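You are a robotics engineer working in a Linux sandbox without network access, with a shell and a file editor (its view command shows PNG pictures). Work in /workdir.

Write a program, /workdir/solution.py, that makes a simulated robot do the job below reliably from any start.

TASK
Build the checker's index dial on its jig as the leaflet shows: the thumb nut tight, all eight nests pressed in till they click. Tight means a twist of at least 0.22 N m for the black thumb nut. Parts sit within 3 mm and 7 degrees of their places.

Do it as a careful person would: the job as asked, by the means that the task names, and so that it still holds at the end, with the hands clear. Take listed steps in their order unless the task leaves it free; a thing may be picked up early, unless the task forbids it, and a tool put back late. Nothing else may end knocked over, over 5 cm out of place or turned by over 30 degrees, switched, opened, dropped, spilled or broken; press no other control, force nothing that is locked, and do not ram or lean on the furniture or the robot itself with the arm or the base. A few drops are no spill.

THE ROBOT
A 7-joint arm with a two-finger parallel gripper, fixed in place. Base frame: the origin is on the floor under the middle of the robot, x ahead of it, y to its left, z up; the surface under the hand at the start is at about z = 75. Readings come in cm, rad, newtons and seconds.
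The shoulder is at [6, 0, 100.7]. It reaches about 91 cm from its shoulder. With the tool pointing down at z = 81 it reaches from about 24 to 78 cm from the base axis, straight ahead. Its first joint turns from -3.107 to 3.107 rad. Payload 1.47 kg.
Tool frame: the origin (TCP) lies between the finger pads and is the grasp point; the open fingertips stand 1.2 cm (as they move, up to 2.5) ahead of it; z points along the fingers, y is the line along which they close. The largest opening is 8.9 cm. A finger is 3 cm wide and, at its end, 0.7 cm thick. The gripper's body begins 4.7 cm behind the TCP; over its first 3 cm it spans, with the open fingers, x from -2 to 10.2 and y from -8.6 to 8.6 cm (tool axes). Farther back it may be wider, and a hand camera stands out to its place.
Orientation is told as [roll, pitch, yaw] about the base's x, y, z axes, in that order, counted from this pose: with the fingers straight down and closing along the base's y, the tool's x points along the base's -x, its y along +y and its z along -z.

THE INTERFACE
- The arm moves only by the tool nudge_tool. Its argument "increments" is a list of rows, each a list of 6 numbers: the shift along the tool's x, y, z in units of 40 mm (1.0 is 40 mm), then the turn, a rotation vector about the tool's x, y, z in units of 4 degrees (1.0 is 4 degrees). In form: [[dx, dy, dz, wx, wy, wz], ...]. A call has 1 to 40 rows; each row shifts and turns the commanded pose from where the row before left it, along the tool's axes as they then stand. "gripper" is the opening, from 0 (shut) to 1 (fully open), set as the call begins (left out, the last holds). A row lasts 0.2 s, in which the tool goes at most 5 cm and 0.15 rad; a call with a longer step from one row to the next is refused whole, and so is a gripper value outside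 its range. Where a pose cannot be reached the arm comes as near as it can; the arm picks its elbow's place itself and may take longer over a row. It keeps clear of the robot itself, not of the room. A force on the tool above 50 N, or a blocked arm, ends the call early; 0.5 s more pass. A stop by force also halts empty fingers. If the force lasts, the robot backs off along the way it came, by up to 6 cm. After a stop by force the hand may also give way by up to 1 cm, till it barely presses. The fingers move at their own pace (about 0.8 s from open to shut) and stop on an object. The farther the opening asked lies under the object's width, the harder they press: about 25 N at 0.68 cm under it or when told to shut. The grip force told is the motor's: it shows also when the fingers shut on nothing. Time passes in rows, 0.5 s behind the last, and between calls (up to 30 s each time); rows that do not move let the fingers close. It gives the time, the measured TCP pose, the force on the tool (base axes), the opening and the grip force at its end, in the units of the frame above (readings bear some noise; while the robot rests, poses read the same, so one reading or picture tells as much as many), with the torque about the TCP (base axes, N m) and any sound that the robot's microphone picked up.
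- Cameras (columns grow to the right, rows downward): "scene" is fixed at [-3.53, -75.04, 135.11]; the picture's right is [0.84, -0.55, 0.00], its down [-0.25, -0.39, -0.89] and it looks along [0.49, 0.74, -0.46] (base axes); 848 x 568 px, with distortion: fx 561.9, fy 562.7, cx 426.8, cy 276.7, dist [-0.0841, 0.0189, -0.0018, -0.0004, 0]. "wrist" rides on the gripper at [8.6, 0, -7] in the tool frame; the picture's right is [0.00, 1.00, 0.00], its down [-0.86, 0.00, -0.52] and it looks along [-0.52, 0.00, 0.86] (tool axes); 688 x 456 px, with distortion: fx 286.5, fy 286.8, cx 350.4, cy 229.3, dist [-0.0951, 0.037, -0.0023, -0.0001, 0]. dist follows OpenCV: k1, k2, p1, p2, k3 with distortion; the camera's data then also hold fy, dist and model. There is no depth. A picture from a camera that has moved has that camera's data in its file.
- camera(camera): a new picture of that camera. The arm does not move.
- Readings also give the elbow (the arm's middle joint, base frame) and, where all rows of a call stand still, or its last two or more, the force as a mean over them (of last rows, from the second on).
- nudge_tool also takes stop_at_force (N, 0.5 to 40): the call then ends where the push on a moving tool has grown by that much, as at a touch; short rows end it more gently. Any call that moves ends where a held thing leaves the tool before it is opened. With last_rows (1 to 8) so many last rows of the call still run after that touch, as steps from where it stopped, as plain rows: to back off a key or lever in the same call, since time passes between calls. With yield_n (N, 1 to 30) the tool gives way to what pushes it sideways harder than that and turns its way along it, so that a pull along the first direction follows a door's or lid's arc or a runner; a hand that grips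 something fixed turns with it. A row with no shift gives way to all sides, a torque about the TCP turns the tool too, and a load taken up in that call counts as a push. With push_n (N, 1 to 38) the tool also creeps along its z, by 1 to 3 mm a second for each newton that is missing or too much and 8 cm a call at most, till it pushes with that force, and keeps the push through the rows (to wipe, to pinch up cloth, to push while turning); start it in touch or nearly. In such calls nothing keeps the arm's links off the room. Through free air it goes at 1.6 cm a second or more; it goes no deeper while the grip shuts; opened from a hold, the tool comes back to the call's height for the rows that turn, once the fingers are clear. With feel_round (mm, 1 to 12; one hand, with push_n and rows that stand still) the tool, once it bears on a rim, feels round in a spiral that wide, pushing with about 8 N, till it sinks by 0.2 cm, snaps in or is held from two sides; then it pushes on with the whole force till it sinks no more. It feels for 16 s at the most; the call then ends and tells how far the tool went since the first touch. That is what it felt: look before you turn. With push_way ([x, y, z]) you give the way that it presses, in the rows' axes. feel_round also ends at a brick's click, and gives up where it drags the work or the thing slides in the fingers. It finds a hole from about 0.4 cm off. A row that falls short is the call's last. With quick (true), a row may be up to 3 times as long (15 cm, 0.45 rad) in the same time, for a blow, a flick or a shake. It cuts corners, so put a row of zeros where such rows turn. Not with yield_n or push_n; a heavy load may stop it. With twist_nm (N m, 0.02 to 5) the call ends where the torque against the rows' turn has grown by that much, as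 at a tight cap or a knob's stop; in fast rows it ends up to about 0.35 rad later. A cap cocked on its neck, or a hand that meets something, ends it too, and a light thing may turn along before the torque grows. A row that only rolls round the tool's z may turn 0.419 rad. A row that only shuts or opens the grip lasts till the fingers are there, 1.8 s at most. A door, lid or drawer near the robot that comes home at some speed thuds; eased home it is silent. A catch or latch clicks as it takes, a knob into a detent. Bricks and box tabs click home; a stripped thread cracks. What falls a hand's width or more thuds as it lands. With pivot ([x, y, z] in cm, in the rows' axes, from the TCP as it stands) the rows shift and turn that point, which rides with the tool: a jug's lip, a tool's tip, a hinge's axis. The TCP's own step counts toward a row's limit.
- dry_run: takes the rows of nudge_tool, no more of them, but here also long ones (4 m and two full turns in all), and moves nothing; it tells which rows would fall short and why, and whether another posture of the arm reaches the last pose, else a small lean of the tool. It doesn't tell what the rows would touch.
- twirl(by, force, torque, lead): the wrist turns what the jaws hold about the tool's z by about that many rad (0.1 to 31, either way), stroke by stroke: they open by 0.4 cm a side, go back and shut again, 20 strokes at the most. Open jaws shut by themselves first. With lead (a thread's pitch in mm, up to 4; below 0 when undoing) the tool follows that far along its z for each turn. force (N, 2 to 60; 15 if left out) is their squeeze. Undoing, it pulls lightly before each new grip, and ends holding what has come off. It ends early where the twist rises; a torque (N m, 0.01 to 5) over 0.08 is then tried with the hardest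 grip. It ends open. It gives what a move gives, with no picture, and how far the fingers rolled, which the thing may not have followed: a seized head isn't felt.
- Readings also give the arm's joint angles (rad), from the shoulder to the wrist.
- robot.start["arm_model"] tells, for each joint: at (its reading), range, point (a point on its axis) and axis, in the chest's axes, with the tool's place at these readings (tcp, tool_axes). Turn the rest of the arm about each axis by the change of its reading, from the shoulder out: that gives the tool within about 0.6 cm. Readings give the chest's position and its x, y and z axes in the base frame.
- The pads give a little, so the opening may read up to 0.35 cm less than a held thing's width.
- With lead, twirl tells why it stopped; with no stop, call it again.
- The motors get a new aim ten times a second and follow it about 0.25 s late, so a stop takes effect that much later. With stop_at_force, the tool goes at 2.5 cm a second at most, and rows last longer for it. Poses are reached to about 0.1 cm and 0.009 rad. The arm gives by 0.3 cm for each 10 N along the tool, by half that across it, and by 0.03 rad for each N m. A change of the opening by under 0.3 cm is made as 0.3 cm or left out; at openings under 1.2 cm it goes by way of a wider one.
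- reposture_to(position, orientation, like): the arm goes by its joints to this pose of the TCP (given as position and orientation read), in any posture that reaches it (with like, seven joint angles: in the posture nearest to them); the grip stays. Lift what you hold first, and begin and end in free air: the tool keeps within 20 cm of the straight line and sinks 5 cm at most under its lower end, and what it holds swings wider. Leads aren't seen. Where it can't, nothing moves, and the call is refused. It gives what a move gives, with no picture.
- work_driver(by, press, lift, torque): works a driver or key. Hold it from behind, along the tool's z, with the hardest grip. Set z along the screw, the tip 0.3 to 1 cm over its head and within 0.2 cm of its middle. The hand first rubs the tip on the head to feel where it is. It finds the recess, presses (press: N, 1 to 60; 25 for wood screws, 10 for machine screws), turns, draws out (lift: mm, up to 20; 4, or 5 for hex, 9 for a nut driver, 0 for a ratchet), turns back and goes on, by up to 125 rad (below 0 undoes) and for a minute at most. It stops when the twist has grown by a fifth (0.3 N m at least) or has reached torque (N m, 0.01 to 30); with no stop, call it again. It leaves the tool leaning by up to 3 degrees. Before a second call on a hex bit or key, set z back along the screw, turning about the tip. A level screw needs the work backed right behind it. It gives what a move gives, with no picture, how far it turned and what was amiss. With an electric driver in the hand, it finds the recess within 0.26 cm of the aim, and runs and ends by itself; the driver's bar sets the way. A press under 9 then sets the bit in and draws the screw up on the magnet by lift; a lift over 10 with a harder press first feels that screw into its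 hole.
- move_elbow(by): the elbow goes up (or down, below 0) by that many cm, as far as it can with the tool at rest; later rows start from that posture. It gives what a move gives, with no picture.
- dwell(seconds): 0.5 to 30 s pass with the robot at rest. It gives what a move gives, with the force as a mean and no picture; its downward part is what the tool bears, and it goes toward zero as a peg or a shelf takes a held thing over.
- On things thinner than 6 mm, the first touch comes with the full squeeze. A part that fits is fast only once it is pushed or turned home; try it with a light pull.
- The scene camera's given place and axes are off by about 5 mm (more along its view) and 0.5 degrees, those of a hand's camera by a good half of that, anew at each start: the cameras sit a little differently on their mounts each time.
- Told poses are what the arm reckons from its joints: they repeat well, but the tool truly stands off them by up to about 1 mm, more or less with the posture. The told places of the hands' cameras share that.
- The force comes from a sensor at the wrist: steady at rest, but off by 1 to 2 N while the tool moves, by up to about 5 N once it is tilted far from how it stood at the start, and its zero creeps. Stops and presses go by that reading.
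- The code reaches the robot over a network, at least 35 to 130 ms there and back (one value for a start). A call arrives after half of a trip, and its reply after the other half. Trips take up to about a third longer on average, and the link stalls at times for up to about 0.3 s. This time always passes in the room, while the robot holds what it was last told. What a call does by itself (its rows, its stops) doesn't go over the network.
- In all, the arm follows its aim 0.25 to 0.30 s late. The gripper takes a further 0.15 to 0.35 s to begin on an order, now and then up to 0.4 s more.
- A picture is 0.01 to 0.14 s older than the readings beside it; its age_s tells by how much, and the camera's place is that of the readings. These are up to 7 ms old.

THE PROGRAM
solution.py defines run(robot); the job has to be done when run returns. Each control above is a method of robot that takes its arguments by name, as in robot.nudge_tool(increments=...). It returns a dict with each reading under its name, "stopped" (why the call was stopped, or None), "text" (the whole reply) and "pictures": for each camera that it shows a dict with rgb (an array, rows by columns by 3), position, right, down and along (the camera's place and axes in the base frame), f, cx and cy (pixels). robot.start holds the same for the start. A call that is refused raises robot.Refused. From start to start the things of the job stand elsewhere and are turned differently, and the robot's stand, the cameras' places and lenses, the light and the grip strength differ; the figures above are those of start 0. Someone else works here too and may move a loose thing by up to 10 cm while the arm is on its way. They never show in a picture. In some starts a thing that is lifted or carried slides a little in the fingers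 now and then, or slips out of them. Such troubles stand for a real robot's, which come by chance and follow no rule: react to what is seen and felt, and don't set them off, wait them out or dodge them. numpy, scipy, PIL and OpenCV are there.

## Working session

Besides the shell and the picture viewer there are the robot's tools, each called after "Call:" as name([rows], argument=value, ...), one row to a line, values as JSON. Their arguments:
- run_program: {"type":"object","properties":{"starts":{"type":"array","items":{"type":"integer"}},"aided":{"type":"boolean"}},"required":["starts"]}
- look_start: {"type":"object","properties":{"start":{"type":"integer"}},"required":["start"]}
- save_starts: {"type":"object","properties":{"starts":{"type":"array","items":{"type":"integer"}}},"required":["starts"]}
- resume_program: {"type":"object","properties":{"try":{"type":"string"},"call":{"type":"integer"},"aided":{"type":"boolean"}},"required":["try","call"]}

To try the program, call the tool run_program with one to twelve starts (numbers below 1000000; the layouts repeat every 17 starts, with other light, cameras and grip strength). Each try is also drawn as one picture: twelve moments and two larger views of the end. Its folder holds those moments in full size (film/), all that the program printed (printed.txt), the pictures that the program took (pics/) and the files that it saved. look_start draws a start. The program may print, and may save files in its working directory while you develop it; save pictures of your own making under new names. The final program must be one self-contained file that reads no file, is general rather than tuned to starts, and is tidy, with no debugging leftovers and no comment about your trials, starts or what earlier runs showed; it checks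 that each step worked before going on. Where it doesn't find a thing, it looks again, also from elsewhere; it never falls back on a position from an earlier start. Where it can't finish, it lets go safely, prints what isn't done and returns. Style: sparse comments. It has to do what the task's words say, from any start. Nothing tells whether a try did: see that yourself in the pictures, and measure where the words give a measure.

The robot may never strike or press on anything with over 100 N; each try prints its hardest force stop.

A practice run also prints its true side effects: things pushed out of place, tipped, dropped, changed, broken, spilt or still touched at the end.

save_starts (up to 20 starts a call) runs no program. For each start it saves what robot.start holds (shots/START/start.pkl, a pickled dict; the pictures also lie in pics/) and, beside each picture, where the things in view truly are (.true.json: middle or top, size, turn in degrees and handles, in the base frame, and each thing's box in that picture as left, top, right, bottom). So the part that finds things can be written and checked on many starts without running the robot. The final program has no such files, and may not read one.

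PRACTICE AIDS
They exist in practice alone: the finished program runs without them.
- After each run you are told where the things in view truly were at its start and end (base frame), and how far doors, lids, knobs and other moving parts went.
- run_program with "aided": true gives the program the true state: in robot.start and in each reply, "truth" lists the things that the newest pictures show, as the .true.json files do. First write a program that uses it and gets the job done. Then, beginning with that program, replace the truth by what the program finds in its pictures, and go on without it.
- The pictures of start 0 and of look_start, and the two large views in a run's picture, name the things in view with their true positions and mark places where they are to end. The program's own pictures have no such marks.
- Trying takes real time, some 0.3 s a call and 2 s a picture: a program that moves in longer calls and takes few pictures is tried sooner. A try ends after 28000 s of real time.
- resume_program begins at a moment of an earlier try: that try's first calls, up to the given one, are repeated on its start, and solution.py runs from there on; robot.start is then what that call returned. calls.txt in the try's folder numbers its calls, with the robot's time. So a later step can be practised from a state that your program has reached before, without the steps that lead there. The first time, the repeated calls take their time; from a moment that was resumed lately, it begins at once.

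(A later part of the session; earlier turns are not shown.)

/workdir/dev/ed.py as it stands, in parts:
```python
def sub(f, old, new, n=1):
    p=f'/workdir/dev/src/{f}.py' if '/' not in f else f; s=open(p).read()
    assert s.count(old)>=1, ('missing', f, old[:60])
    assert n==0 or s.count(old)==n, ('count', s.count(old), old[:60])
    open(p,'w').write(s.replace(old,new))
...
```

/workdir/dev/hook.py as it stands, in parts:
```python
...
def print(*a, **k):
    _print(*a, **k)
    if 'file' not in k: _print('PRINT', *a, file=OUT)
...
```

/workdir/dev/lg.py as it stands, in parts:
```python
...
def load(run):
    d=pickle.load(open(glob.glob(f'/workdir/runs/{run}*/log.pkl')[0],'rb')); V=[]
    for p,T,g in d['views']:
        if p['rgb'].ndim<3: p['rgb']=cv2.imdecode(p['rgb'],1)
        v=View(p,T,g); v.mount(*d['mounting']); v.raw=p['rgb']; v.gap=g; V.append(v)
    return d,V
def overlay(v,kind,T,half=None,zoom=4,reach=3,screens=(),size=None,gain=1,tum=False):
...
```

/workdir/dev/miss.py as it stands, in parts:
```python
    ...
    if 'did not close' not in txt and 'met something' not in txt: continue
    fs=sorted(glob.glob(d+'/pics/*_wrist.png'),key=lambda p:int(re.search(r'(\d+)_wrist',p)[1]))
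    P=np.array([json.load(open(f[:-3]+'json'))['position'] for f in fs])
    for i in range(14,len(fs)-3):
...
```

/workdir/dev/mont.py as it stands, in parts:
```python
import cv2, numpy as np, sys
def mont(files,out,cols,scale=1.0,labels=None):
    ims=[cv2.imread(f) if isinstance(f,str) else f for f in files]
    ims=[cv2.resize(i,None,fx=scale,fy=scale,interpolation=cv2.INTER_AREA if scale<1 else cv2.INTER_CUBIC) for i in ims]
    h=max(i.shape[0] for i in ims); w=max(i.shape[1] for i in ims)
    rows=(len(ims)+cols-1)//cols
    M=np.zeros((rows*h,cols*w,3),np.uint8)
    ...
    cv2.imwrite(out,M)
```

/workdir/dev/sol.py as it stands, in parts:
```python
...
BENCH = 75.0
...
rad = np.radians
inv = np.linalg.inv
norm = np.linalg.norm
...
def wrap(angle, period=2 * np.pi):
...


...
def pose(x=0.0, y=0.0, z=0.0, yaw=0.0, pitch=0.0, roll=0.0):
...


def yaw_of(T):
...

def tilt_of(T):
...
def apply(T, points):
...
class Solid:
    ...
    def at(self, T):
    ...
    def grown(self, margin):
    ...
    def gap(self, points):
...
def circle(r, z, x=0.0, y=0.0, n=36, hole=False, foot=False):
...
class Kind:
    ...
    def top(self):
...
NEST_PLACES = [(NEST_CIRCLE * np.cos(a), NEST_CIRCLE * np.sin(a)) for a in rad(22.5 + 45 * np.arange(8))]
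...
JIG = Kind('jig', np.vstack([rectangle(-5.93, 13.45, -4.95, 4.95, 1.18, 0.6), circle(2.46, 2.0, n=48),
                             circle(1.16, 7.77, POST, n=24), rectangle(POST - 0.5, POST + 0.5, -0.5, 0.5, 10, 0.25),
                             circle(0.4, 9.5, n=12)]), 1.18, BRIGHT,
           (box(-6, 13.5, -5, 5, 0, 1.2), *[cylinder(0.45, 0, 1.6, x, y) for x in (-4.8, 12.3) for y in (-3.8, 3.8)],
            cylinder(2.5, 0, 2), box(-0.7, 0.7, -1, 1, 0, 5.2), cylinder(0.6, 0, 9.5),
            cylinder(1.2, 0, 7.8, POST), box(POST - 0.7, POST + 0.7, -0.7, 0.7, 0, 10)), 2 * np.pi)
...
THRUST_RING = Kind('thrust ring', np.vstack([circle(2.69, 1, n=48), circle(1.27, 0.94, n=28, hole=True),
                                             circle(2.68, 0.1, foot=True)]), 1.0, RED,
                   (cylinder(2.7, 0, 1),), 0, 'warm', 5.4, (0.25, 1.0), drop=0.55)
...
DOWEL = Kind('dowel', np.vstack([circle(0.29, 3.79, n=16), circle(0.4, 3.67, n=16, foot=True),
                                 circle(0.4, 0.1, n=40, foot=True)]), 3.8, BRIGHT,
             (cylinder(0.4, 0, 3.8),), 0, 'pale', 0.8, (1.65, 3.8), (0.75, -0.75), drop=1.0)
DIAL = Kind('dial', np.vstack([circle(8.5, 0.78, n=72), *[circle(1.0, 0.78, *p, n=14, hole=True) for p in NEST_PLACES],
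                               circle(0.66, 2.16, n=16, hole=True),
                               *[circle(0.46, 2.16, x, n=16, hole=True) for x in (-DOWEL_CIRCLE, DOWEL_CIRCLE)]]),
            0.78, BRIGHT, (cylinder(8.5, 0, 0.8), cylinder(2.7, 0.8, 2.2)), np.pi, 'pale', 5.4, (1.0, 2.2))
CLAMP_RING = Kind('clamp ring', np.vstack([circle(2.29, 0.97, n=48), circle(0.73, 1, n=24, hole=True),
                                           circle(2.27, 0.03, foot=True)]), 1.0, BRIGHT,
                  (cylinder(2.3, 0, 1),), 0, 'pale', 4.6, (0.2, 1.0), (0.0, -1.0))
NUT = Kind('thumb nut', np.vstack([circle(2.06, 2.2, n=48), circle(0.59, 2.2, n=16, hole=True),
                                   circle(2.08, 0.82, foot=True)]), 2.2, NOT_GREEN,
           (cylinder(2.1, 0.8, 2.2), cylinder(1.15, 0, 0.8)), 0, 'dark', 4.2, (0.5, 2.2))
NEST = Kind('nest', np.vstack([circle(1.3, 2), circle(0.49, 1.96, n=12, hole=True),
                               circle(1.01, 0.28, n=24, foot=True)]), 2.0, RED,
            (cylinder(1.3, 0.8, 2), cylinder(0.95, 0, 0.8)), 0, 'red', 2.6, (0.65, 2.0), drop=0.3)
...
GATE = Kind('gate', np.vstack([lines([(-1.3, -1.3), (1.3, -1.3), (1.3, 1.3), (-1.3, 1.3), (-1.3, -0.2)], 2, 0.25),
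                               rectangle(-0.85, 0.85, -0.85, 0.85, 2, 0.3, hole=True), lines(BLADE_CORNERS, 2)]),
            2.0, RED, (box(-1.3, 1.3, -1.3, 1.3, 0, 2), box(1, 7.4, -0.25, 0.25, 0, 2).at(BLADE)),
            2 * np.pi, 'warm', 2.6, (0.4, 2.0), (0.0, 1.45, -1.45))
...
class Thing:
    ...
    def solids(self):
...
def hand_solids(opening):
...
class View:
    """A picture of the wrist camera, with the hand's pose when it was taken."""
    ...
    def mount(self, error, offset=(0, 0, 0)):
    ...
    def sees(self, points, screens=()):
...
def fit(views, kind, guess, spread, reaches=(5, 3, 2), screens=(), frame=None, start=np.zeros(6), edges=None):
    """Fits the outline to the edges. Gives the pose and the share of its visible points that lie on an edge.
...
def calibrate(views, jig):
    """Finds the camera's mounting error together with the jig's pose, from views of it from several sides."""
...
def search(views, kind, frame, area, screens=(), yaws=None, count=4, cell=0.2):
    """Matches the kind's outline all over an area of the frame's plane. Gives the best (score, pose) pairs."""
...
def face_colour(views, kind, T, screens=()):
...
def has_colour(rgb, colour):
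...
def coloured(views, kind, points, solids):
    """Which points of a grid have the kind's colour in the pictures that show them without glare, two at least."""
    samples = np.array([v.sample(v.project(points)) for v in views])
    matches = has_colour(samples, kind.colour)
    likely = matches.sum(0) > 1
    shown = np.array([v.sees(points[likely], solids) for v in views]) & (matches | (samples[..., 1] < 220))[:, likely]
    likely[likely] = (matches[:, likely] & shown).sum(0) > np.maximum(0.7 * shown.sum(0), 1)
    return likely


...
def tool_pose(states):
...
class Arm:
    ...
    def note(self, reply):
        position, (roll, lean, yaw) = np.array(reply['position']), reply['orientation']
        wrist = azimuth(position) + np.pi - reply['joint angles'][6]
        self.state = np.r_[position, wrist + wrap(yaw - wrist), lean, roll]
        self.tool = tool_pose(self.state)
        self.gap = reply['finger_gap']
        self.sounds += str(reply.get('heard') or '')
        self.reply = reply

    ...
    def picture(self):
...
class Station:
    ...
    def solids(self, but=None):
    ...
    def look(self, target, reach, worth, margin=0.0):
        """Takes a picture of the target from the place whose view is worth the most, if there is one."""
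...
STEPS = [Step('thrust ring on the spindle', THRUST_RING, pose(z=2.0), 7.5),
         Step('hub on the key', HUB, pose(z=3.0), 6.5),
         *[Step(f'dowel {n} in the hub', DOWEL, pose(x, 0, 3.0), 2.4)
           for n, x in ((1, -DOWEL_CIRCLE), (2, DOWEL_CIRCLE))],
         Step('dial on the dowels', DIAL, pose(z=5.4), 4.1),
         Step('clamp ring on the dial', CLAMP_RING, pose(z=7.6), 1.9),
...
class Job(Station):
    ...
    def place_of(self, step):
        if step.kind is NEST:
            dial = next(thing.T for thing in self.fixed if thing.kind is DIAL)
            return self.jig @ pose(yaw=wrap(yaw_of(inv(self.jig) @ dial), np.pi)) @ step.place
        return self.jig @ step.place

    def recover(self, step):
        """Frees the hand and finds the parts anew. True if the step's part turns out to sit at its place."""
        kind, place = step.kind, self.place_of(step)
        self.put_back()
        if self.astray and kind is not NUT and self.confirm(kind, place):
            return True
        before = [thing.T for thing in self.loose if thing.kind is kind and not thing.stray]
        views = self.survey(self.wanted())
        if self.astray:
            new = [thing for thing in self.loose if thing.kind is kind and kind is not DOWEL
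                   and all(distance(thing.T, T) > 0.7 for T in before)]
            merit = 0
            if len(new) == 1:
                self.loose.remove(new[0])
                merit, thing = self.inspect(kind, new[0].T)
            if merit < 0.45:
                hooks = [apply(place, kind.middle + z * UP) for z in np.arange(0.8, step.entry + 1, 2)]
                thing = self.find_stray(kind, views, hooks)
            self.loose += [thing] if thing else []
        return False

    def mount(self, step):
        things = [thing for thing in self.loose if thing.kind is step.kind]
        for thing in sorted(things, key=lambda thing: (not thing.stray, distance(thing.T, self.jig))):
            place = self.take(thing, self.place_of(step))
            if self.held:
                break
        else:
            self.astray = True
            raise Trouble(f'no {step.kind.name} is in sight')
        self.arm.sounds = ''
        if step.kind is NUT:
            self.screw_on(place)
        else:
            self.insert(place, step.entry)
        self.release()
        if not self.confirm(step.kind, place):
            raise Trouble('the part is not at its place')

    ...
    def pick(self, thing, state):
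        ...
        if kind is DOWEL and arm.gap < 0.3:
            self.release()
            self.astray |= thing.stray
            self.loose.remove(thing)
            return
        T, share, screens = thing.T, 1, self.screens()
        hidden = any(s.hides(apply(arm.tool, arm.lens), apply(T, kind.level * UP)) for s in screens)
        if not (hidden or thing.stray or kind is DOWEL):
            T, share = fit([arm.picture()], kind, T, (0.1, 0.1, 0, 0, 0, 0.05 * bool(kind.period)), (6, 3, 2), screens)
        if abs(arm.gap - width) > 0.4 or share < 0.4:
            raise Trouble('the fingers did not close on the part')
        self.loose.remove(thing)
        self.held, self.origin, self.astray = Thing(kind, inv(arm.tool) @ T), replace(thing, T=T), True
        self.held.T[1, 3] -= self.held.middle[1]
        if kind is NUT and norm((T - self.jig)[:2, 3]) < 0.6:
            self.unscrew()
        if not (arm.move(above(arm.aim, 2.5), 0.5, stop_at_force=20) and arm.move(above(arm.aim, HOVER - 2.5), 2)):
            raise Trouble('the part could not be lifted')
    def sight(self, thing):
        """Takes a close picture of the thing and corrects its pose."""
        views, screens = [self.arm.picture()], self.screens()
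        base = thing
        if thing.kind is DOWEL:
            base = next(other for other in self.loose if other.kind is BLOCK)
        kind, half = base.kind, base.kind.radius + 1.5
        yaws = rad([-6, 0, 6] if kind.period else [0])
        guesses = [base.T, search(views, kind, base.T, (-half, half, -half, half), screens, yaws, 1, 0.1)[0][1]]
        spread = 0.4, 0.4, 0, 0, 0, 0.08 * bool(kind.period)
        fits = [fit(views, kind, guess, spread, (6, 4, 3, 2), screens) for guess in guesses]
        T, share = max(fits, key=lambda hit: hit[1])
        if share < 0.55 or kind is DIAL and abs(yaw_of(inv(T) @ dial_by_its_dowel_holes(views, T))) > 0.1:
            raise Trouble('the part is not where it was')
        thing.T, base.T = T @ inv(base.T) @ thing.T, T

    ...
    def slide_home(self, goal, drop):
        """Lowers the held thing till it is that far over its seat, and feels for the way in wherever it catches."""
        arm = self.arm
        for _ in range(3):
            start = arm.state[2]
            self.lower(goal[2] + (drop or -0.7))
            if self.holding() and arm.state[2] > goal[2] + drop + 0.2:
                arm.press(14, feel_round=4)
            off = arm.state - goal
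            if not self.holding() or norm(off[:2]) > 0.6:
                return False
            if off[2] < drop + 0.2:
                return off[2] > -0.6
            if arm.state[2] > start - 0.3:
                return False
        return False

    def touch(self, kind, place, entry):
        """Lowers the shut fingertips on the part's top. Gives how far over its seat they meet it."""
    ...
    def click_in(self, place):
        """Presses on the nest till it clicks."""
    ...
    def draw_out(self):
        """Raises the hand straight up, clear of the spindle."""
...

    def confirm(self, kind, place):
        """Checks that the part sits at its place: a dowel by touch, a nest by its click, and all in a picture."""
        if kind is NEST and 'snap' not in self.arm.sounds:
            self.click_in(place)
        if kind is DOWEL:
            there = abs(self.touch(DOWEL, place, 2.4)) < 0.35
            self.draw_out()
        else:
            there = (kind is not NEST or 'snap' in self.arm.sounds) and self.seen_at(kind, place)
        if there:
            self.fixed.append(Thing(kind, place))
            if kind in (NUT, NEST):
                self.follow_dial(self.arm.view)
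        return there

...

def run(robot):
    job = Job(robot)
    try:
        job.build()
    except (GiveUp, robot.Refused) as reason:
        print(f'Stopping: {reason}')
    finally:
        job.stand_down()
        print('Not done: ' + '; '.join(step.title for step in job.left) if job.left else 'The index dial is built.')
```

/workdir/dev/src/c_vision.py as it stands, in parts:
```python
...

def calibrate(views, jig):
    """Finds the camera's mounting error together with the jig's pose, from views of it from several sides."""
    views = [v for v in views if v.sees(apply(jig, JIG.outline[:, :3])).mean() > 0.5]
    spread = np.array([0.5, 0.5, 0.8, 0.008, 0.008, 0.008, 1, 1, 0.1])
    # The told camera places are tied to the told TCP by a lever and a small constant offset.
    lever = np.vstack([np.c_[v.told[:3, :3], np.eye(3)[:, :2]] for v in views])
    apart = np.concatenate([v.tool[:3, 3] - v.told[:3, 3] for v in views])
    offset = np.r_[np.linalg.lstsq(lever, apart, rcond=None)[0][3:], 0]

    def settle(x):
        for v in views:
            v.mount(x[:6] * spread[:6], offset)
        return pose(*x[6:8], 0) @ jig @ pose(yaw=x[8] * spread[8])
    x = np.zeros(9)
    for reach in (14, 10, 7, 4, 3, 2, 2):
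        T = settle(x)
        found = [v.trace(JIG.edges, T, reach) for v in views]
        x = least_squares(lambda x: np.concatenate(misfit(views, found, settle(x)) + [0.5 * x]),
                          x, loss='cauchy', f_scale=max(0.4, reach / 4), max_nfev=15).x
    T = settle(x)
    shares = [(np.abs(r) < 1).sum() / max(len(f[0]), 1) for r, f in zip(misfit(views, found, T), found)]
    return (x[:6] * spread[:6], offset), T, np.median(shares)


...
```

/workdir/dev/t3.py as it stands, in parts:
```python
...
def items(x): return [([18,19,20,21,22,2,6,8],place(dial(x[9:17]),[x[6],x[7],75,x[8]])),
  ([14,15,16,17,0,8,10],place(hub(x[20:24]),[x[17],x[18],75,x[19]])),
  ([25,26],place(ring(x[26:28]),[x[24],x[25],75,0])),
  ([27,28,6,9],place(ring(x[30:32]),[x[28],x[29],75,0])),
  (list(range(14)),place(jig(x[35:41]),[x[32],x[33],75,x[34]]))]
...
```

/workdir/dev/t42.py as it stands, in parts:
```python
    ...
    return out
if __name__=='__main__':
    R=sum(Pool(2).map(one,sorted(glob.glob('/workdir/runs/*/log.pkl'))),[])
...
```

```bash
cd /workdir/dev && cat > t52.py <<'E'
from lg import *
import re
def loadrun(run,start):
    s=pickle.load(open(f'/workdir/shots/{start}/start.pkl','rb'))
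    r,l,y=s['orientation']; tool0=tool_pose([*s['position'],y,l,r]); v0=View(s['pictures']['wrist'],tool0,8.9)
    L=inv(v0.told)@tool0; V={}
    for f in glob.glob(f'/workdir/runs/{run}/pics/*_wrist.png'):
        n=int(re.search(r'(\d+)_wrist',f)[1]); p=json.load(open(f[:-3]+'json')); p['rgb']=cv2.imread(f)[...,::-1]
        v=View(p,np.eye(4),8.9); v=View(p,v.told@L,8.9); v.raw=p['rgb']; V[n]=v
    return dict(sorted(V.items()))
def calib(V,last):
    views=[v for n,v in V.items() if 0<n<=last]
    sc,jig=search(views[:4],JIG,pose(z=BENCH),(10,80,-60,70),cell=.35,count=1)[0]
    for g in (views[4:],views): m,jig,share=calibrate(g,jig)
    for v in V.values(): v.mount(*m)
    return m,jig,share
if __name__=='__main__':
    V=loadrun('045_start232',232); m,jig,share=calib(V,58); print(m,jig[:3,3],np.degrees(yaw_of(jig)),share)
    dial=jig@pose(z=5.4,yaw=rad(-2))
    fixed=[Thing(JIG,jig),Thing(DIAL,dial),Thing(CLAMP_RING,jig@pose(z=7.6)),Thing(NUT,jig@pose(z=8.6))]
    ims=[]
    for k,n in enumerate([413,442,472,503,534,565,595,627]):
        v=V[n]
        if k: fixed.append(Thing(NEST,dial@pose(*NEST_PLACES[k-1],0)))
        points=apply(dial,DIAL.outline[:,:3])
        bare=np.min([s.gap(points) for t in fixed if t.kind in (NEST,CLAMP_RING) for s in t.solids()],0)>.2
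        K=replace(DIAL,outline=DIAL.outline[bare])
        T,share=fit([v],K,dial,(.05,.05,0,0,0,.02),(6,3,2),[])
        print(n,(inv(jig)@T)[:3,3],np.degrees(yaw_of(inv(jig)@T)).round(1),round(share,2))
        ims.append(overlay(v,K,T,size=450)[:448,:448])
        if share>.6: dial=T
    cv2.imwrite('o.png',np.vstack([np.hstack(ims[:4]),np.hstack(ims[4:])]))
    dial=jig@pose(z=5.4,yaw=rad(-2))
    for n in (627,630,637,823,827,829):
        for yaw in (0,-1,-2,-3,-4,-5):
            place=jig@pose(yaw=rad(yaw))@pose(*NEST_PLACES[6],5.4)
            scr=[s.grown(-.05) for t in fixed[:-1] for s in t.solids()]
            T,share=fit([V[n]],NEST,place,(.03,.03,.3,0,0,0),(5,3,2),scr)
            print(n,yaw,(T-place)[:3,3].round(2),round(share,2),end=' | ')
        print()
E
python t52.py
```

```text
(array([ 0.186, -0.226,  0.178, -0.006,  0.001, -0.003]), array([-0., -0.,  0.])) [46.401 38.074 75.   ] -44.90621308557344 0.923469387755102
413 [-0.015  0.042  5.4  ] -0.3 0.91
442 [0.048 0.053 5.4  ] 0.0 0.73
472 [0.042 0.068 5.4  ] 0.2 0.69
503 [0.024 0.094 5.4  ] 0.0 0.74
534 [-0.003  0.08   5.4  ] -0.6 0.79
565 [0.019 0.058 5.4  ] -0.4 0.8
595 [0.034 0.029 5.4  ] -2.1 0.79
627 [-0.013  0.047  5.4  ] 2.6 0.84
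627 0 [ 0.3  -0.16 -0.21] 0.94 | 627 -1 [-0.01  0.   -0.05] 0.42 | 627 -2 [0.07 0.   0.01] 0.42 | 627 -3 [-0.09 -0.02 -0.07] 0.4 | 627 -4 [-0.03 -0.19 -0.29] 0.48 | 627 -5 [ 0.01 -0.64 -0.89] 0.5 | 
630 0 [ 0.26 -0.08 -0.16] 0.98 | 630 -1 [ 0.37 -0.13 -0.14] 0.96 | 630 -2 [0.   0.02 0.52] 0.21 | 630 -3 [-0.    0.01  0.35] 0.21 | 630 -4 [0.   0.01 0.18] 0.21 | 630 -5 [ 0.01  0.02 -0.07] 0.23 | 
637 0 [ 0.3  -0.21 -0.3 ] 0.98 | 637 -1 [ 0.4  -0.25 -0.29] 0.96 | 637 -2 [-0.1   0.    0.33] 0.38 | 637 -3 [-0.    0.    0.32] 0.38 | 637 -4 [-0.04 -0.02 -0.15] 0.56 | 637 -5 [ 0.01 -0.01 -0.04] 0.5 | 
823 0 [ 0.26  0.01 -0.24] 0.92 | 823 -1 [ 0.36  0.   -0.29] 0.96 | 823 -2 [ 0.01 -0.   -0.08] 0.23 | 823 -3 [-0.23  0.    0.09] 0.31 | 823 -4 [-0.15  0.   -0.15] 0.29 | 823 -5 [-0.06 -0.   -0.22] 0.29 | 
827 0 [ 0.24 -0.09 -0.14] 0.94 | 827 -1 [ 0.35 -0.13 -0.14] 0.96 | 827 -2 [-0.   -0.    0.46] 0.38 | 827 -3 [ 0.   -0.05  0.33] 0.42 | 827 -4 [-0.   -0.14  0.19] 0.35 | 827 -5 [ 0.   -0.18  0.04] 0.33 | 
829 0 [ 0.27  0.01 -0.3 ] 0.94 | 829 -1 [ 0.37 -0.01 -0.34] 0.96 | 829 -2 [-0.23  0.    0.32] 0.23 | 829 -3 [-0.13  0.    0.14] 0.25 | 829 -4 [-0.09  0.   -0.06] 0.31 | 829 -5 [-0.01 -0.01 -0.1 ] 0.27 | 
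```

View /workdir/dev/o.png

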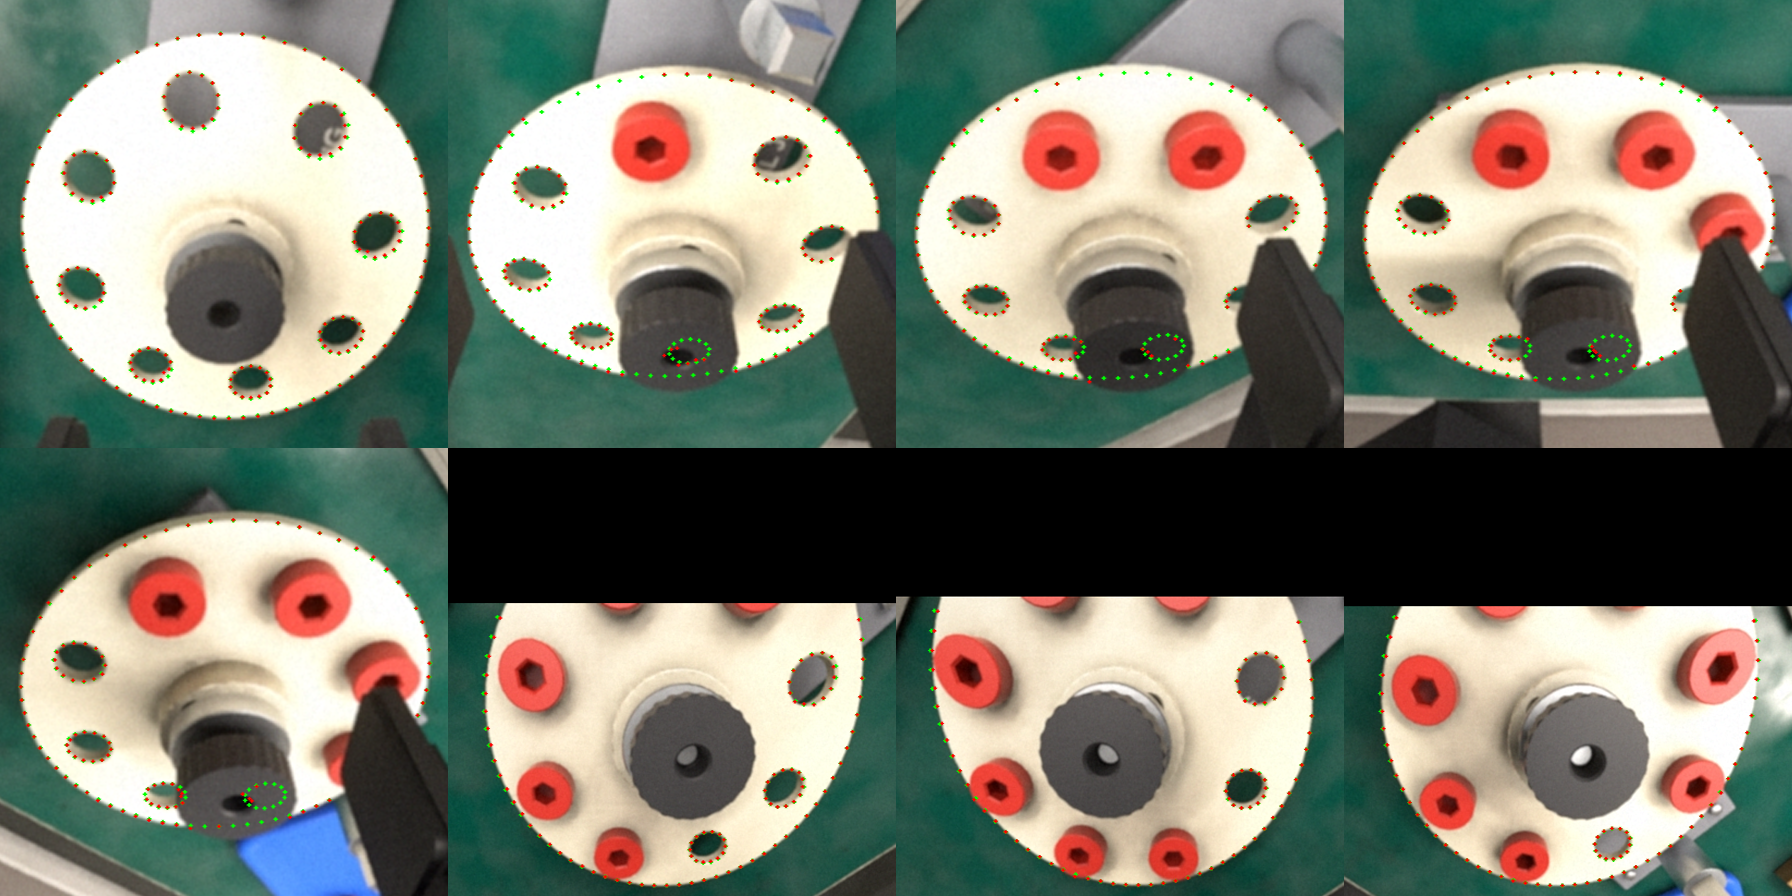

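```bash
cd /workdir/dev
cat ed.py; python - <<'E'
from ed import *
sub('g_job','''        if self.astray and kind is not NUT and self.confirm(kind, place):''','''        if self.astray and kind is not NUT and self.confirm(step):''')
sub('g_job','''        if not self.confirm(step.kind, place):''','''        if not self.confirm(step):''')
sub('g_job','''            return self.jig @ pose(yaw=wrap(yaw_of(inv(self.jig) @ dial), np.pi)) @ step.place''','''            return self.jig @ pose(yaw=yaw_of(inv(self.jig) @ dial)) @ step.place''')
s=open('src/g_job.py').read()
a=s.index('    def confirm(self, kind, place):'); b=s.index('def run(robot):')
s=s[:a]+'''    def confirm(self, step):
        """Checks that the part sits at its place: a dowel by touch, a nest by its click, and all in a picture."""
        kind, place = step.kind, self.place_of(step)
        if kind is NEST and 'snap' not in self.arm.sounds:
            self.click_in(place)
        if kind is DOWEL:
            there = abs(self.touch(DOWEL, place, 2.4)) < 0.35
            self.draw_out()
        else:
            there = self.seen_in_place(step) and (kind is not NEST or 'snap' in self.arm.sounds)
        if there:
            self.fixed.append(Thing(kind, self.place_of(step)))
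        return there

    def seen_in_place(self, step):
        kind, points = step.kind, apply(self.place_of(step), step.kind.top[:, :3])
        screens = [s.grown(-0.05) for thing in self.fixed for s in thing.solids()]
        view = self.arm.picture()
        for again in range(3):
            if again or view.sees(points, screens).mean() < 0.6:
                eye = view.T[:3, 3]
                view = self.look(points.mean(0), 20, lambda v: v.sees(points, screens).mean()
                                 * min(norm(v.T[:3, 3] - eye) / 15, 1) ** bool(again)) or view
            if kind in (NUT, NEST):
                self.follow_dial(view, screens)
            place, spread = self.place_of(step), (0.03, 0.03, 0.3, 0, 0, 0.03 * bool(kind.period))
            T, share = fit([view], kind, place, spread, (5, 3, 2), screens)
            # Only its colour tells the thrust ring from the bare flange under it.
            coloured_right = kind is not THRUST_RING or has_colour(face_colour([view], kind, T, screens), kind.colour)
            if share > 0.55 and coloured_right and norm((T - place)[:2, 3]) < 0.5 and -0.65 < (T - place)[2, 3] < 0.4:
                return True
        return False

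    def follow_dial(self, view, screens):
        """The dial has some play on its dowels: its nests and its empty holes tell how it is turned now."""
        dial, *nests = [thing for thing in self.fixed if thing.kind in (DIAL, NEST)]
        outline = np.vstack([circle(8.5, 0.78, n=72), *[circle(1.3, 2, *p, n=18) for p in NEST_PLACES[:len(nests)]],
                             *[circle(1.0, 0.78, *p, n=14, hole=True) for p in NEST_PLACES[len(nests) + 1:]]])
        fits = [fit([view], replace(DIAL, outline=outline), self.jig @ pose(z=5.4, yaw=yaw),
                    (0.05, 0.05, 0, 0, 0, 0.02), (6, 3, 2), screens) for yaw in rad([0, -2.5, 2.5])]
        T, share = max(fits, key=lambda hit: hit[1])
        if share > 0.6:
            dial.T = T
            for nest, place in zip(nests, NEST_PLACES):
                nest.T = T @ pose(*place)


'''+s[b:]
open('src/g_job.py','w').write(s)
E
cat src/*.py > sol.py
cat > t53.py <<'E'
from t52 import *
from multiprocessing import Pool
def one(d):
    run=d.split('/')[-1]; V=loadrun(run,232); ns=list(V)
    m,jig,share=calib(V,ns[9])
    j=Job.__new__(Job); j.jig=jig
    j.fixed=[Thing(JIG,jig),Thing(DIAL,jig@pose(z=5.4)),Thing(CLAMP_RING,jig@pose(z=7.6)),Thing(NUT,jig@pose(z=8.6))]
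    out=[]; old=jig@pose(z=5.4)
    for k,p in enumerate(NEST_PLACES):
        c=[n for n in ns if n>250 and norm(apply(inv(jig),V[n].tool[:3,3])[:2]-p)<.9 and tilt_of(V[n].tool@np.diag([1,-1,-1,1]))<.3]
        if len(c)<2: out.append('   --   '); j.fixed.append(Thing(NEST,j.place_of(STEPS[7+k]))); continue
        n=c[-1] if run!='045_start232' or k!=6 else 627
        v=V[n]; scr=[s.grown(-.05) for t in j.fixed for s in t.solids()]
        import sol; shares=[]; f0=sol.fit
        def spy(*a,**kw):
            r=f0(*a,**kw); shares.append(r[1]); return r
        sol.fit=spy; j.follow_dial(v,scr); sol.fit=f0
        place=j.place_of(STEPS[7+k]); T,sh=fit([v],NEST,place,(.03,.03,.3,0,0,0),(5,3,2),scr)
        j.fixed.append(Thing(NEST,place))
        points=apply(old,DIAL.outline[:,:3])
        bare=np.min([s.gap(points) for t in j.fixed if t.kind in (NEST,CLAMP_RING) for s in t.solids()],0)>.2
        To,so=fit([v],replace(DIAL,outline=DIAL.outline[bare]),old,(.05,.05,0,0,0,.02),(6,3,2),[])
        if so>.6: old=To
        out.append(f"{np.degrees(yaw_of(inv(jig)@j.fixed[1].T)):4.1f}/{np.degrees(yaw_of(inv(jig)@old)):4.1f} {max(shares):.2f} {sh:.2f} {norm((T-place)[:2,3]):.2f}".replace('0.','.'))
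    return run[9:].rjust(5)+' '+'|'.join(out)
if __name__=='__main__':
    with Pool(4) as P:
        for r in P.imap(one,sorted(glob.glob('/workdir/runs/04[45]_*'))): print(r,flush=True)
E
nproc; OMP_NUM_THREADS=1 timeout 560 python t53.py
```

```text
def sub(f, old, new, n=1):
    p=f'/workdir/dev/src/{f}.py' if '/' not in f else f; s=open(p).read()
    assert s.count(old)>=1, ('missing', f, old[:60])
    assert n==0 or s.count(old)==n, ('count', s.count(old), old[:60])
    open(p,'w').write(s.replace(old,new))
def between(f, a, b, new):
    p=f'/workdir/dev/src/{f}.py' if '/' not in f else f; s=open(p).read()
    i=s.index(a); j=s.index(b,i) if b else len(s)
    open(p,'w').write(s[:i]+new+s[j:])
2
  200  .4/ .4 .90 .98 .02| .5/ .3 .89 1.00 .04| .5/ .5 .95 .96 .06|-.1/-.1 .94 1.00 .14|-2.6/-2.2 .91 .92 .04|-2.8/-2.4 .91 .96 .04|-2.5/-1.9 .92 .94 .03|-2.0/-1.9 .93 .98 .02
  201  .3/ .3 .96 .98 .01| .5/ .5 .98 1.00 .01| .3/ .2 .98 .98 .01| .5/ .5 .98 .96 .09| 1.1/ 1.3 .89 1.00 .01| .9/ 1.1 .93 .96 .02|-.4/ .0 .97 1.00 .03| .0/ .0 .96 1.00 .03
  202  .3/ .3 .86 .96 .01| .6/ .3 .76 .85 .05| .5/ .4 .94 .92 .03|-.1/-.1 .95 .94 .02| 1.0/ 1.3 .94 .98 .04| .8/ 1.1 .90 .98 .04| .9/ 1.0 .91 .94 .02| 1.5/ 1.0 .88 1.00 .01
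  203  .2/ .2 .96 1.00 .06| .3/ .1 .96 1.00 .06| .1/-.1 .95 .96 .02|-.5/-.5 .98 .98 .02|-.5/-.5 .90 .98 .05|-.4/-.4 .92 .98 .06|-.1/-.4 .96 .90 .03| .3/-.4 .97 .94 .02
  204 -1.7/-1.7 .95 .98 .05|-1.4/-1.5 .97 1.00 .08|-1.5/-1.5 .96 .98 .05| .1/ .2 .95 .92 .06|-.5/-.6 .98 .92 .24|-.6/-.2 .95 .94 .04|-2.3/-1.9 .92 .94 .01|-2.0/-1.9 .94 .98 .08
  205  .3/ .3 .94 .92 .08| .5/ .5 .96 1.00 .12| .5/ .4 .94 .92 .08| .1/ .1 .96 .96 .06|-2.5/-2.3 .94 .98 .09|-2.6/-2.4 .94 .96 .09|-2.5/-2.2 .92 .94 .09|-2.1/-2.2 .91 .96 .07
  206  .2/ .2 .94 .98 .06| .2/ .1 .92 .96 .09|-.1/-.3 .95 .92 .10|-.7/-.7 .91 .98 .09|-.9/-.9 .94 .94 .05|-1.2/-1.3 .93 .96 .07|-1.0/-1.1 .93 .96 .07|-.4/-1.1 .94 1.00 .10
  207 -.1/-.1 .92 .94 .03| 1.6/ 1.6 .88 .88 .00| 1.4/ 1.5 .95 .94 .02| 1.1/ 1.1 .93 .92 .02| 2.0/ 2.1 .97 .96 .04| 1.8/ 1.8 .96 .92 .03|-.5/-.2 .93 .96 .04|-1.9/-.2 .93 .98 .02
  208  .4/ .4 .93 1.00 .05| .7/ .7 .88 1.00 .06| .6/ .7 .96 .96 .04| .1/ .1 .98 .98 .02|-.1/ .1 .91 .96 .04|-.5/-.3 .93 .96 .04|-.2/-.2 .97 .88 .11| .2/-.2 .92 1.00 .05
  209  .3/ .2 .95 .98 .04| .3/ .3 .98 1.00 .07| .2/ .2 .97 .92 .05|-.3/-.3 .96 .88 .00|-.5/-.4 .92 .98 .06|-.7/-.7 .94 .90 .06| .3/ .2 .91 .98 .00| .7/ .2 .94 1.00 .04
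  215  .5/ .5 .93 .94 .02|-.2/-.3 .89 .94 .05|-.4/-.6 .97 .96 .02|-1.8/-1.9 .95 .98 .05|-1.7/-1.8 .96 .96 .05|-1.2/-1.2 .96 .96 .02|-.7/-.5 .97 .94 .02|-1.0/-.5 .94 1.00 .02
  216  .3/ .3 .96 .96 .02| .5/ .5 .98 .94 .06| .2/ .0 .95 .92 .06|-.3/-.4 .95 .88 .01|-2.7/-2.7 .97 .94 .04|-2.7/-2.8 .93 .94 .05|-2.5/-2.4 .95 .96 .02|-1.4/-2.4 .94 1.00 .02
13142  .4/ .4 .97 1.00 .09|-.1/-.2 .98 .96 .06|-.2/-.2 .96 .98 .05|-.6/-.6 .95 .94 .00|-.7/-.8 .97 .98 .08|-.9/-1.0 .96 .94 .06|-.9/-.9 .89 .85 .02|-.5/-.9 .94 .98 .06
14153  1.7/ 1.7 .92 .98 .10|-.6/-.9 .91 1.00 .09|-.3/-.3 .90 .98 .07|-.7/-.5 .88 .96 .08|-1.1/-.9 .94 .94 .04|-1.2/-.7 .87 .94 .03|-.9/-.5 .92 .94 .04|-1.2/-.5 .79 1.00 .03
15164 -2.1/-2.0 .87 .98 .10|-1.7/-2.0 .93 1.00 .06|-1.7/-1.9 .92 .98 .09|-2.8/-3.0 .90 .98 .06|-2.7/-2.6 .95 .96 .11| .3/ .4 .90 .96 .05| .2/ .5 .90 .96 .00| .6/ .5 .93 1.00 .07
16175  .4/ .4 .95 1.00 .02| .8/ .6 .91 .98 .01| .5/ .4 .94 1.00 .01| .7/ .7 .93 .96 .05| .2/ .1 .96 .92 .04|-.1/ .2 .88 .96 .07|-.0/ .3 .94 .92 .03| .5/ .3 .94 1.00 .02
17186  .3/ .3 .96 1.00 .05| .3/ .3 .96 1.00 .06| .0/ .0 .93 .94 .01|-.5/-.5 .98 .85 .03|-.6/-.5 .92 .96 .06|-.6/-.4 .95 .96 .06|-.4/-.5 .94 .94 .04| .1/-.5 .93 .96 .03
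  210 -1.9/-1.9 .97 .98 .02|-1.7/-1.7 .98 1.00 .03|-2.2/-2.4 .99 .96 .04|-2.7/-2.8 .98 .83 .00|-.6/-.7 .96 .94 .03|-1.4/-1.5 .91 .94 .06|-1.5/-1.7 .94 .85 .05|-.9/-1.7 .93 .98 .03
  211  .3/ .3 .87 1.00 .02| .5/ .4 .93 1.00 .02| .4/ .4 .92 1.00 .01|-.0/-.0 .95 1.00 .07|-.4/-.2 .93 .94 .03|-.7/-.4 .90 .94 .02|-.6/-.3 .92 .92 .03|-.3/-.3 .85 1.00 .03
  212  .4/ .4 .97 .96 .11| .7/ .7 .96 1.00 .14| .6/ .5 .96 .94 .04| .2/ .2 .95 .92 .03|-.0/ .1 .94 .98 .13|-.3/-.2 .95 .92 .08|-.2/ .1 .97 .90 .08|-.0/ .1 .95 1.00 .11
  213 -1.0/-1.0 .96 .98 .09|-.7/-.8 .95 1.00 .05|-.7/-1.0 .96 .94 .03|-1.4/-1.5 .95 .96 .05|-1.7/-1.7 .88 .96 .06|-1.7/-1.3 .94 .94 .04|-1.6/-1.3 .86 1.00 .04|-1.6/-1.3 .83 .98 .02
  214  .1/ .1 .95 .98 .05| .1/-.1 .95 1.00 .05|-.2/-.6 .96 .98 .01|-.8/-1.1 .92 .90 .06|-.7/-.9 .88 .94 .08|-.6/-.6 .92 .96 .06|-.4/-.2 .95 .96 .05| .1/-.2 .95 1.00 .02
  232  .0/ .0 .81 .94 .03| .4/ .2 .87 .96 .03| .2/ .0 .90 .94 .08|-.3/-.5 .94 1.00 .11|-.6/-.4 .75 .98 .07|-2.4/-2.1 .79 .96 .02| 2.3/ .2 .78 .96 .08|-1.7/ .3 .93 .98 .04
  233  .2/ .2 .96 .96 .05| .4/ .2 .98 1.00 .11| .2/ .1 .95 .90 .04|-.3/-.3 .95 .96 .04|-.6/-.5 .95 .96 .10|-.8/-.7 .96 .92 .04|-.8/-.6 .91 .94 .02|-2.3/-.6 .94 1.00 .03
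```

```bash
cd /workdir/dev && cat > t54.py <<'E'
from t52 import *
ims=[]
for run in ('044_start215','049_start232','045_start232','044_start216','045_start233'):
    V=loadrun(run,232); ns=list(V); m,jig,share=calib(V,ns[9])
    low=[n for n in ns[-30:] if V[n].tool[2,3]<79 and apply(inv(jig),V[n].tool[:3,3])[1]>5]
    for n in low:
        pv=V[ns[ns.index(n)-1]]; c=V[n].tool[:3,3]
        sc,T=search([pv],GATE,pose(c[0],c[1],BENCH),(-10,10,-10,10),count=1,cell=.1)[0]
        T,sh=fit([pv],GATE,T,(.4,.4,0,0,0,.08),(6,4,3,2))
        v=V[n]; v.screens=[s.grown(.06).at(v.tool) for s in hand_solids(2.7)]
        out=[]
        for yaw in rad([0,-4,4]):
            U,s2=fit([v],GATE,T@pose(yaw=yaw),(.1,.1,0,0,0,.05),(6,3,2)); out.append((s2,U))
        print(run,n,round(sh,2),[(round(s,2),np.degrees(yaw_of(inv(T)@U)).round(1),(inv(T)@U)[:2,3].round(2).tolist()) for s,U in out])
        ims.append(overlay(v,GATE,max(out,key=lambda o:o[0])[1],size=440)[:438,:438])
while len(ims)%4: ims.append(0*ims[0])
cv2.imwrite('o.png',np.vstack([np.hstack(ims[k:k+4]) for k in range(0,len(ims),4)]))
E
python t54.py
```

```text
044_start215 561 0.72 [(np.float64(0.36), np.float64(-1.4), [-0.05, -0.12]), (np.float64(0.64), np.float64(-5.1), [-0.09, -0.09]), (np.float64(0.34), np.float64(-0.4), [-0.04, -0.13])]
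044_start215 614 0.81 [(np.float64(0.39), np.float64(-0.3), [-0.01, -0.09]), (np.float64(0.69), np.float64(-4.9), [-0.04, -0.07]), (np.float64(0.37), np.float64(0.1), [-0.01, -0.1])]
049_start232 537 0.65 [(np.float64(0.37), np.float64(-0.2), [-0.1, 0.02]), (np.float64(0.68), np.float64(-4.7), [-0.12, 0.07]), (np.float64(0.3), np.float64(3.0), [-0.08, -0.04])]
049_start232 583 0.65 [(np.float64(0.55), np.float64(-0.1), [-0.05, 0.1]), (np.float64(0.54), np.float64(-0.3), [-0.05, 0.09]), (np.float64(0.35), np.float64(4.3), [-0.03, 0.04])]
045_start232 1042 0.69 [(np.float64(0.63), np.float64(0.9), [-0.06, 0.07]), (np.float64(0.39), np.float64(-3.8), [-0.03, 0.11]), (np.float64(0.37), np.float64(4.8), [-0.04, 0.01])]
044_start216 633 0.76 [(np.float64(0.78), np.float64(1.4), [0.12, -0.19]), (np.float64(0.7), np.float64(1.4), [0.14, -0.19]), (np.float64(0.78), np.float64(1.4), [0.12, -0.19])]
045_start233 577 0.7 [(np.float64(0.78), np.float64(1.4), [0.06, -0.16]), (np.float64(0.82), np.float64(0.8), [0.07, -0.16]), (np.float64(0.76), np.float64(1.1), [0.07, -0.16])]
```

View /workdir/dev/o.png

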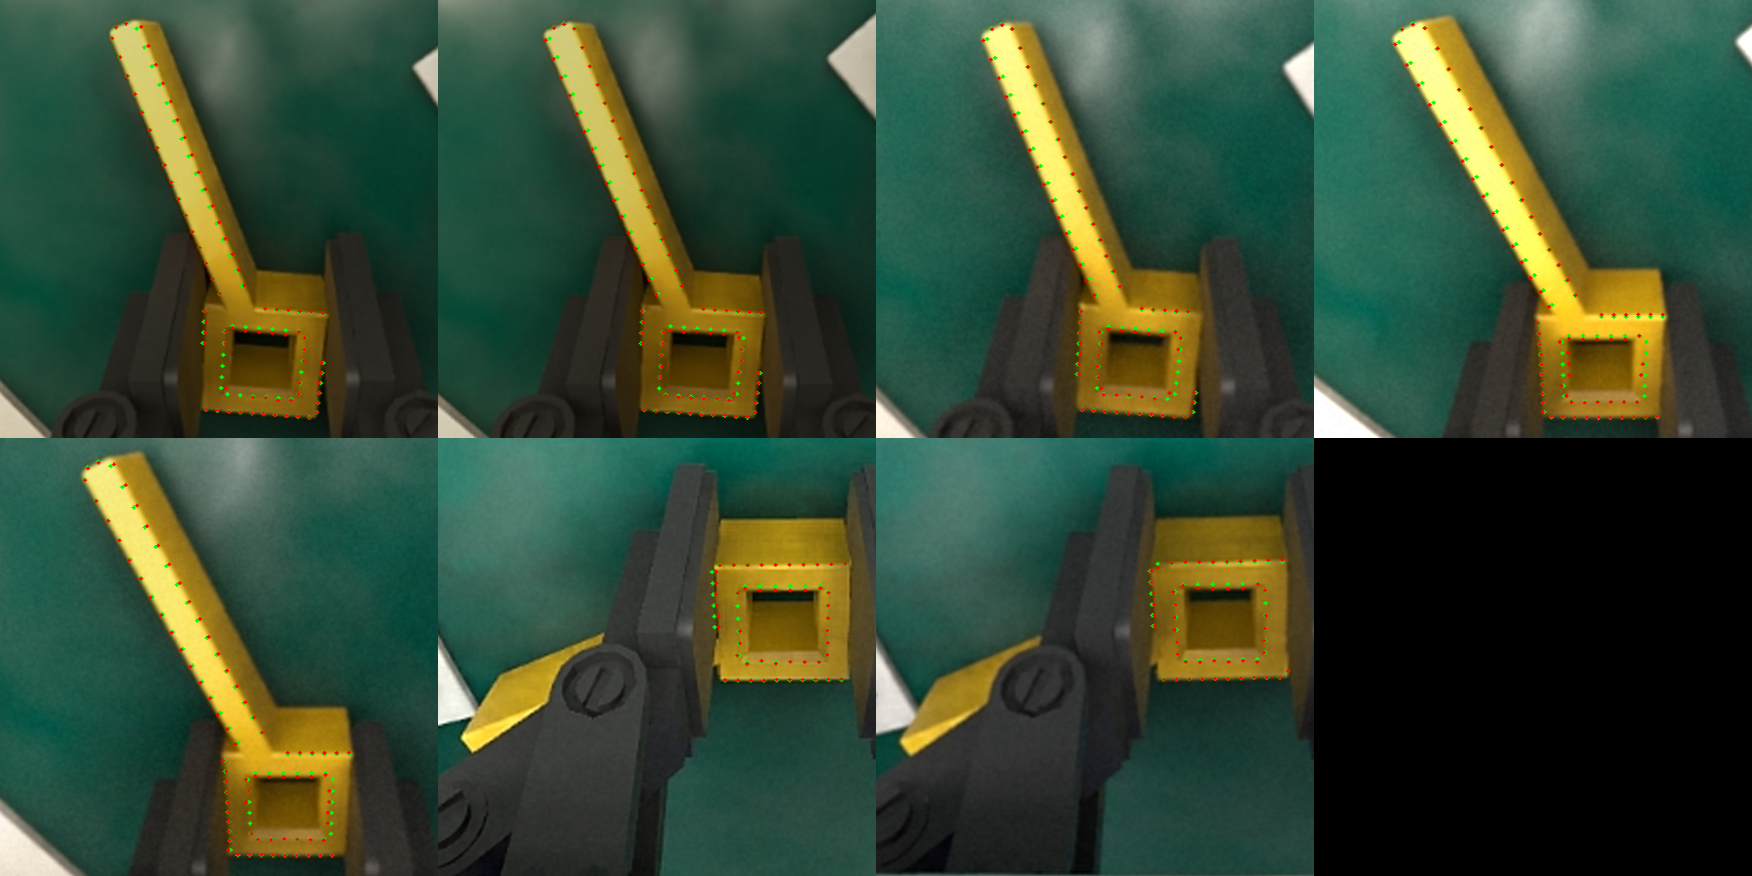

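```bash
cd /workdir/dev && python - <<'E'
from ed import *
sub('g_job','''            T, share = fit([arm.picture()], kind, T, (0.1, 0.1, 0, 0, 0, 0.05 * bool(kind.period)), (6, 3, 2), screens)
''','''            views, spread = [arm.picture()], (0.1, 0.1, 0, 0, 0, 0.05 * bool(kind.period))
            twists = rad([0, -4, 4] if kind is GATE else [0])
            T, share = best_of(fit(views, kind, T @ pose(yaw=yaw), spread, (6, 3, 2), screens) for yaw in twists)
''')
sub('g_job','''        fits = [fit(views, kind, guess, spread, (6, 4, 3, 2), screens) for guess in guesses]
        T, share = max(fits, key=lambda hit: hit[1])
''','''        T, share = best_of(fit(views, kind, guess, spread, (6, 4, 3, 2), screens) for guess in guesses)
''')
sub('g_job','''        fits = [fit([view], replace(DIAL, outline=outline), self.jig @ pose(z=5.4, yaw=yaw),
                    (0.05, 0.05, 0, 0, 0, 0.02), (6, 3, 2), screens) for yaw in rad([0, -2.5, 2.5])]
        T, share = max(fits, key=lambda hit: hit[1])
''','''        T, share = best_of(fit([view], replace(DIAL, outline=outline), self.jig @ pose(z=5.4, yaw=yaw),
                               (0.05, 0.05, 0, 0, 0, 0.02), (6, 3, 2), screens) for yaw in rad([0, -2.5, 2.5]))
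''')
sub('c_vision','''def calibrate(views, jig):''','''def best_of(fits):
    return max(fits, key=lambda found: found[1])


def calibrate(views, jig):''')
sub('g_job','return off[2] > -0.6','return off[2] > -1.0')
E
grep -n "seen_at\|confirm(" src/*.py; tail -c 200 src/c_vision.py | cat -A | tail -4; head -c 200 src/d_arm.py | cat -A | head -3
```

```text
src/g_job.py:76:        if self.astray and kind is not NUT and self.confirm(step):
src/g_job.py:108:        if not self.confirm(step):
src/g_job.py:383:    def confirm(self, step):
kin(0.4) for solid in body]) + 0.15 * UP$
    face = face[np.min([solid.gap(face + 0.3 * UP) for solid in body], axis=0) > 0]$
    return merit * (coloured(views, kind, face[None], []).mean() > 0.4), T$
# ---------------------------------------------------------------- the arm$
$
# A state of the hand is [x, y, z, yaw, lean, roll], with the yaw unwrapped as the wrist joint allows.$
```

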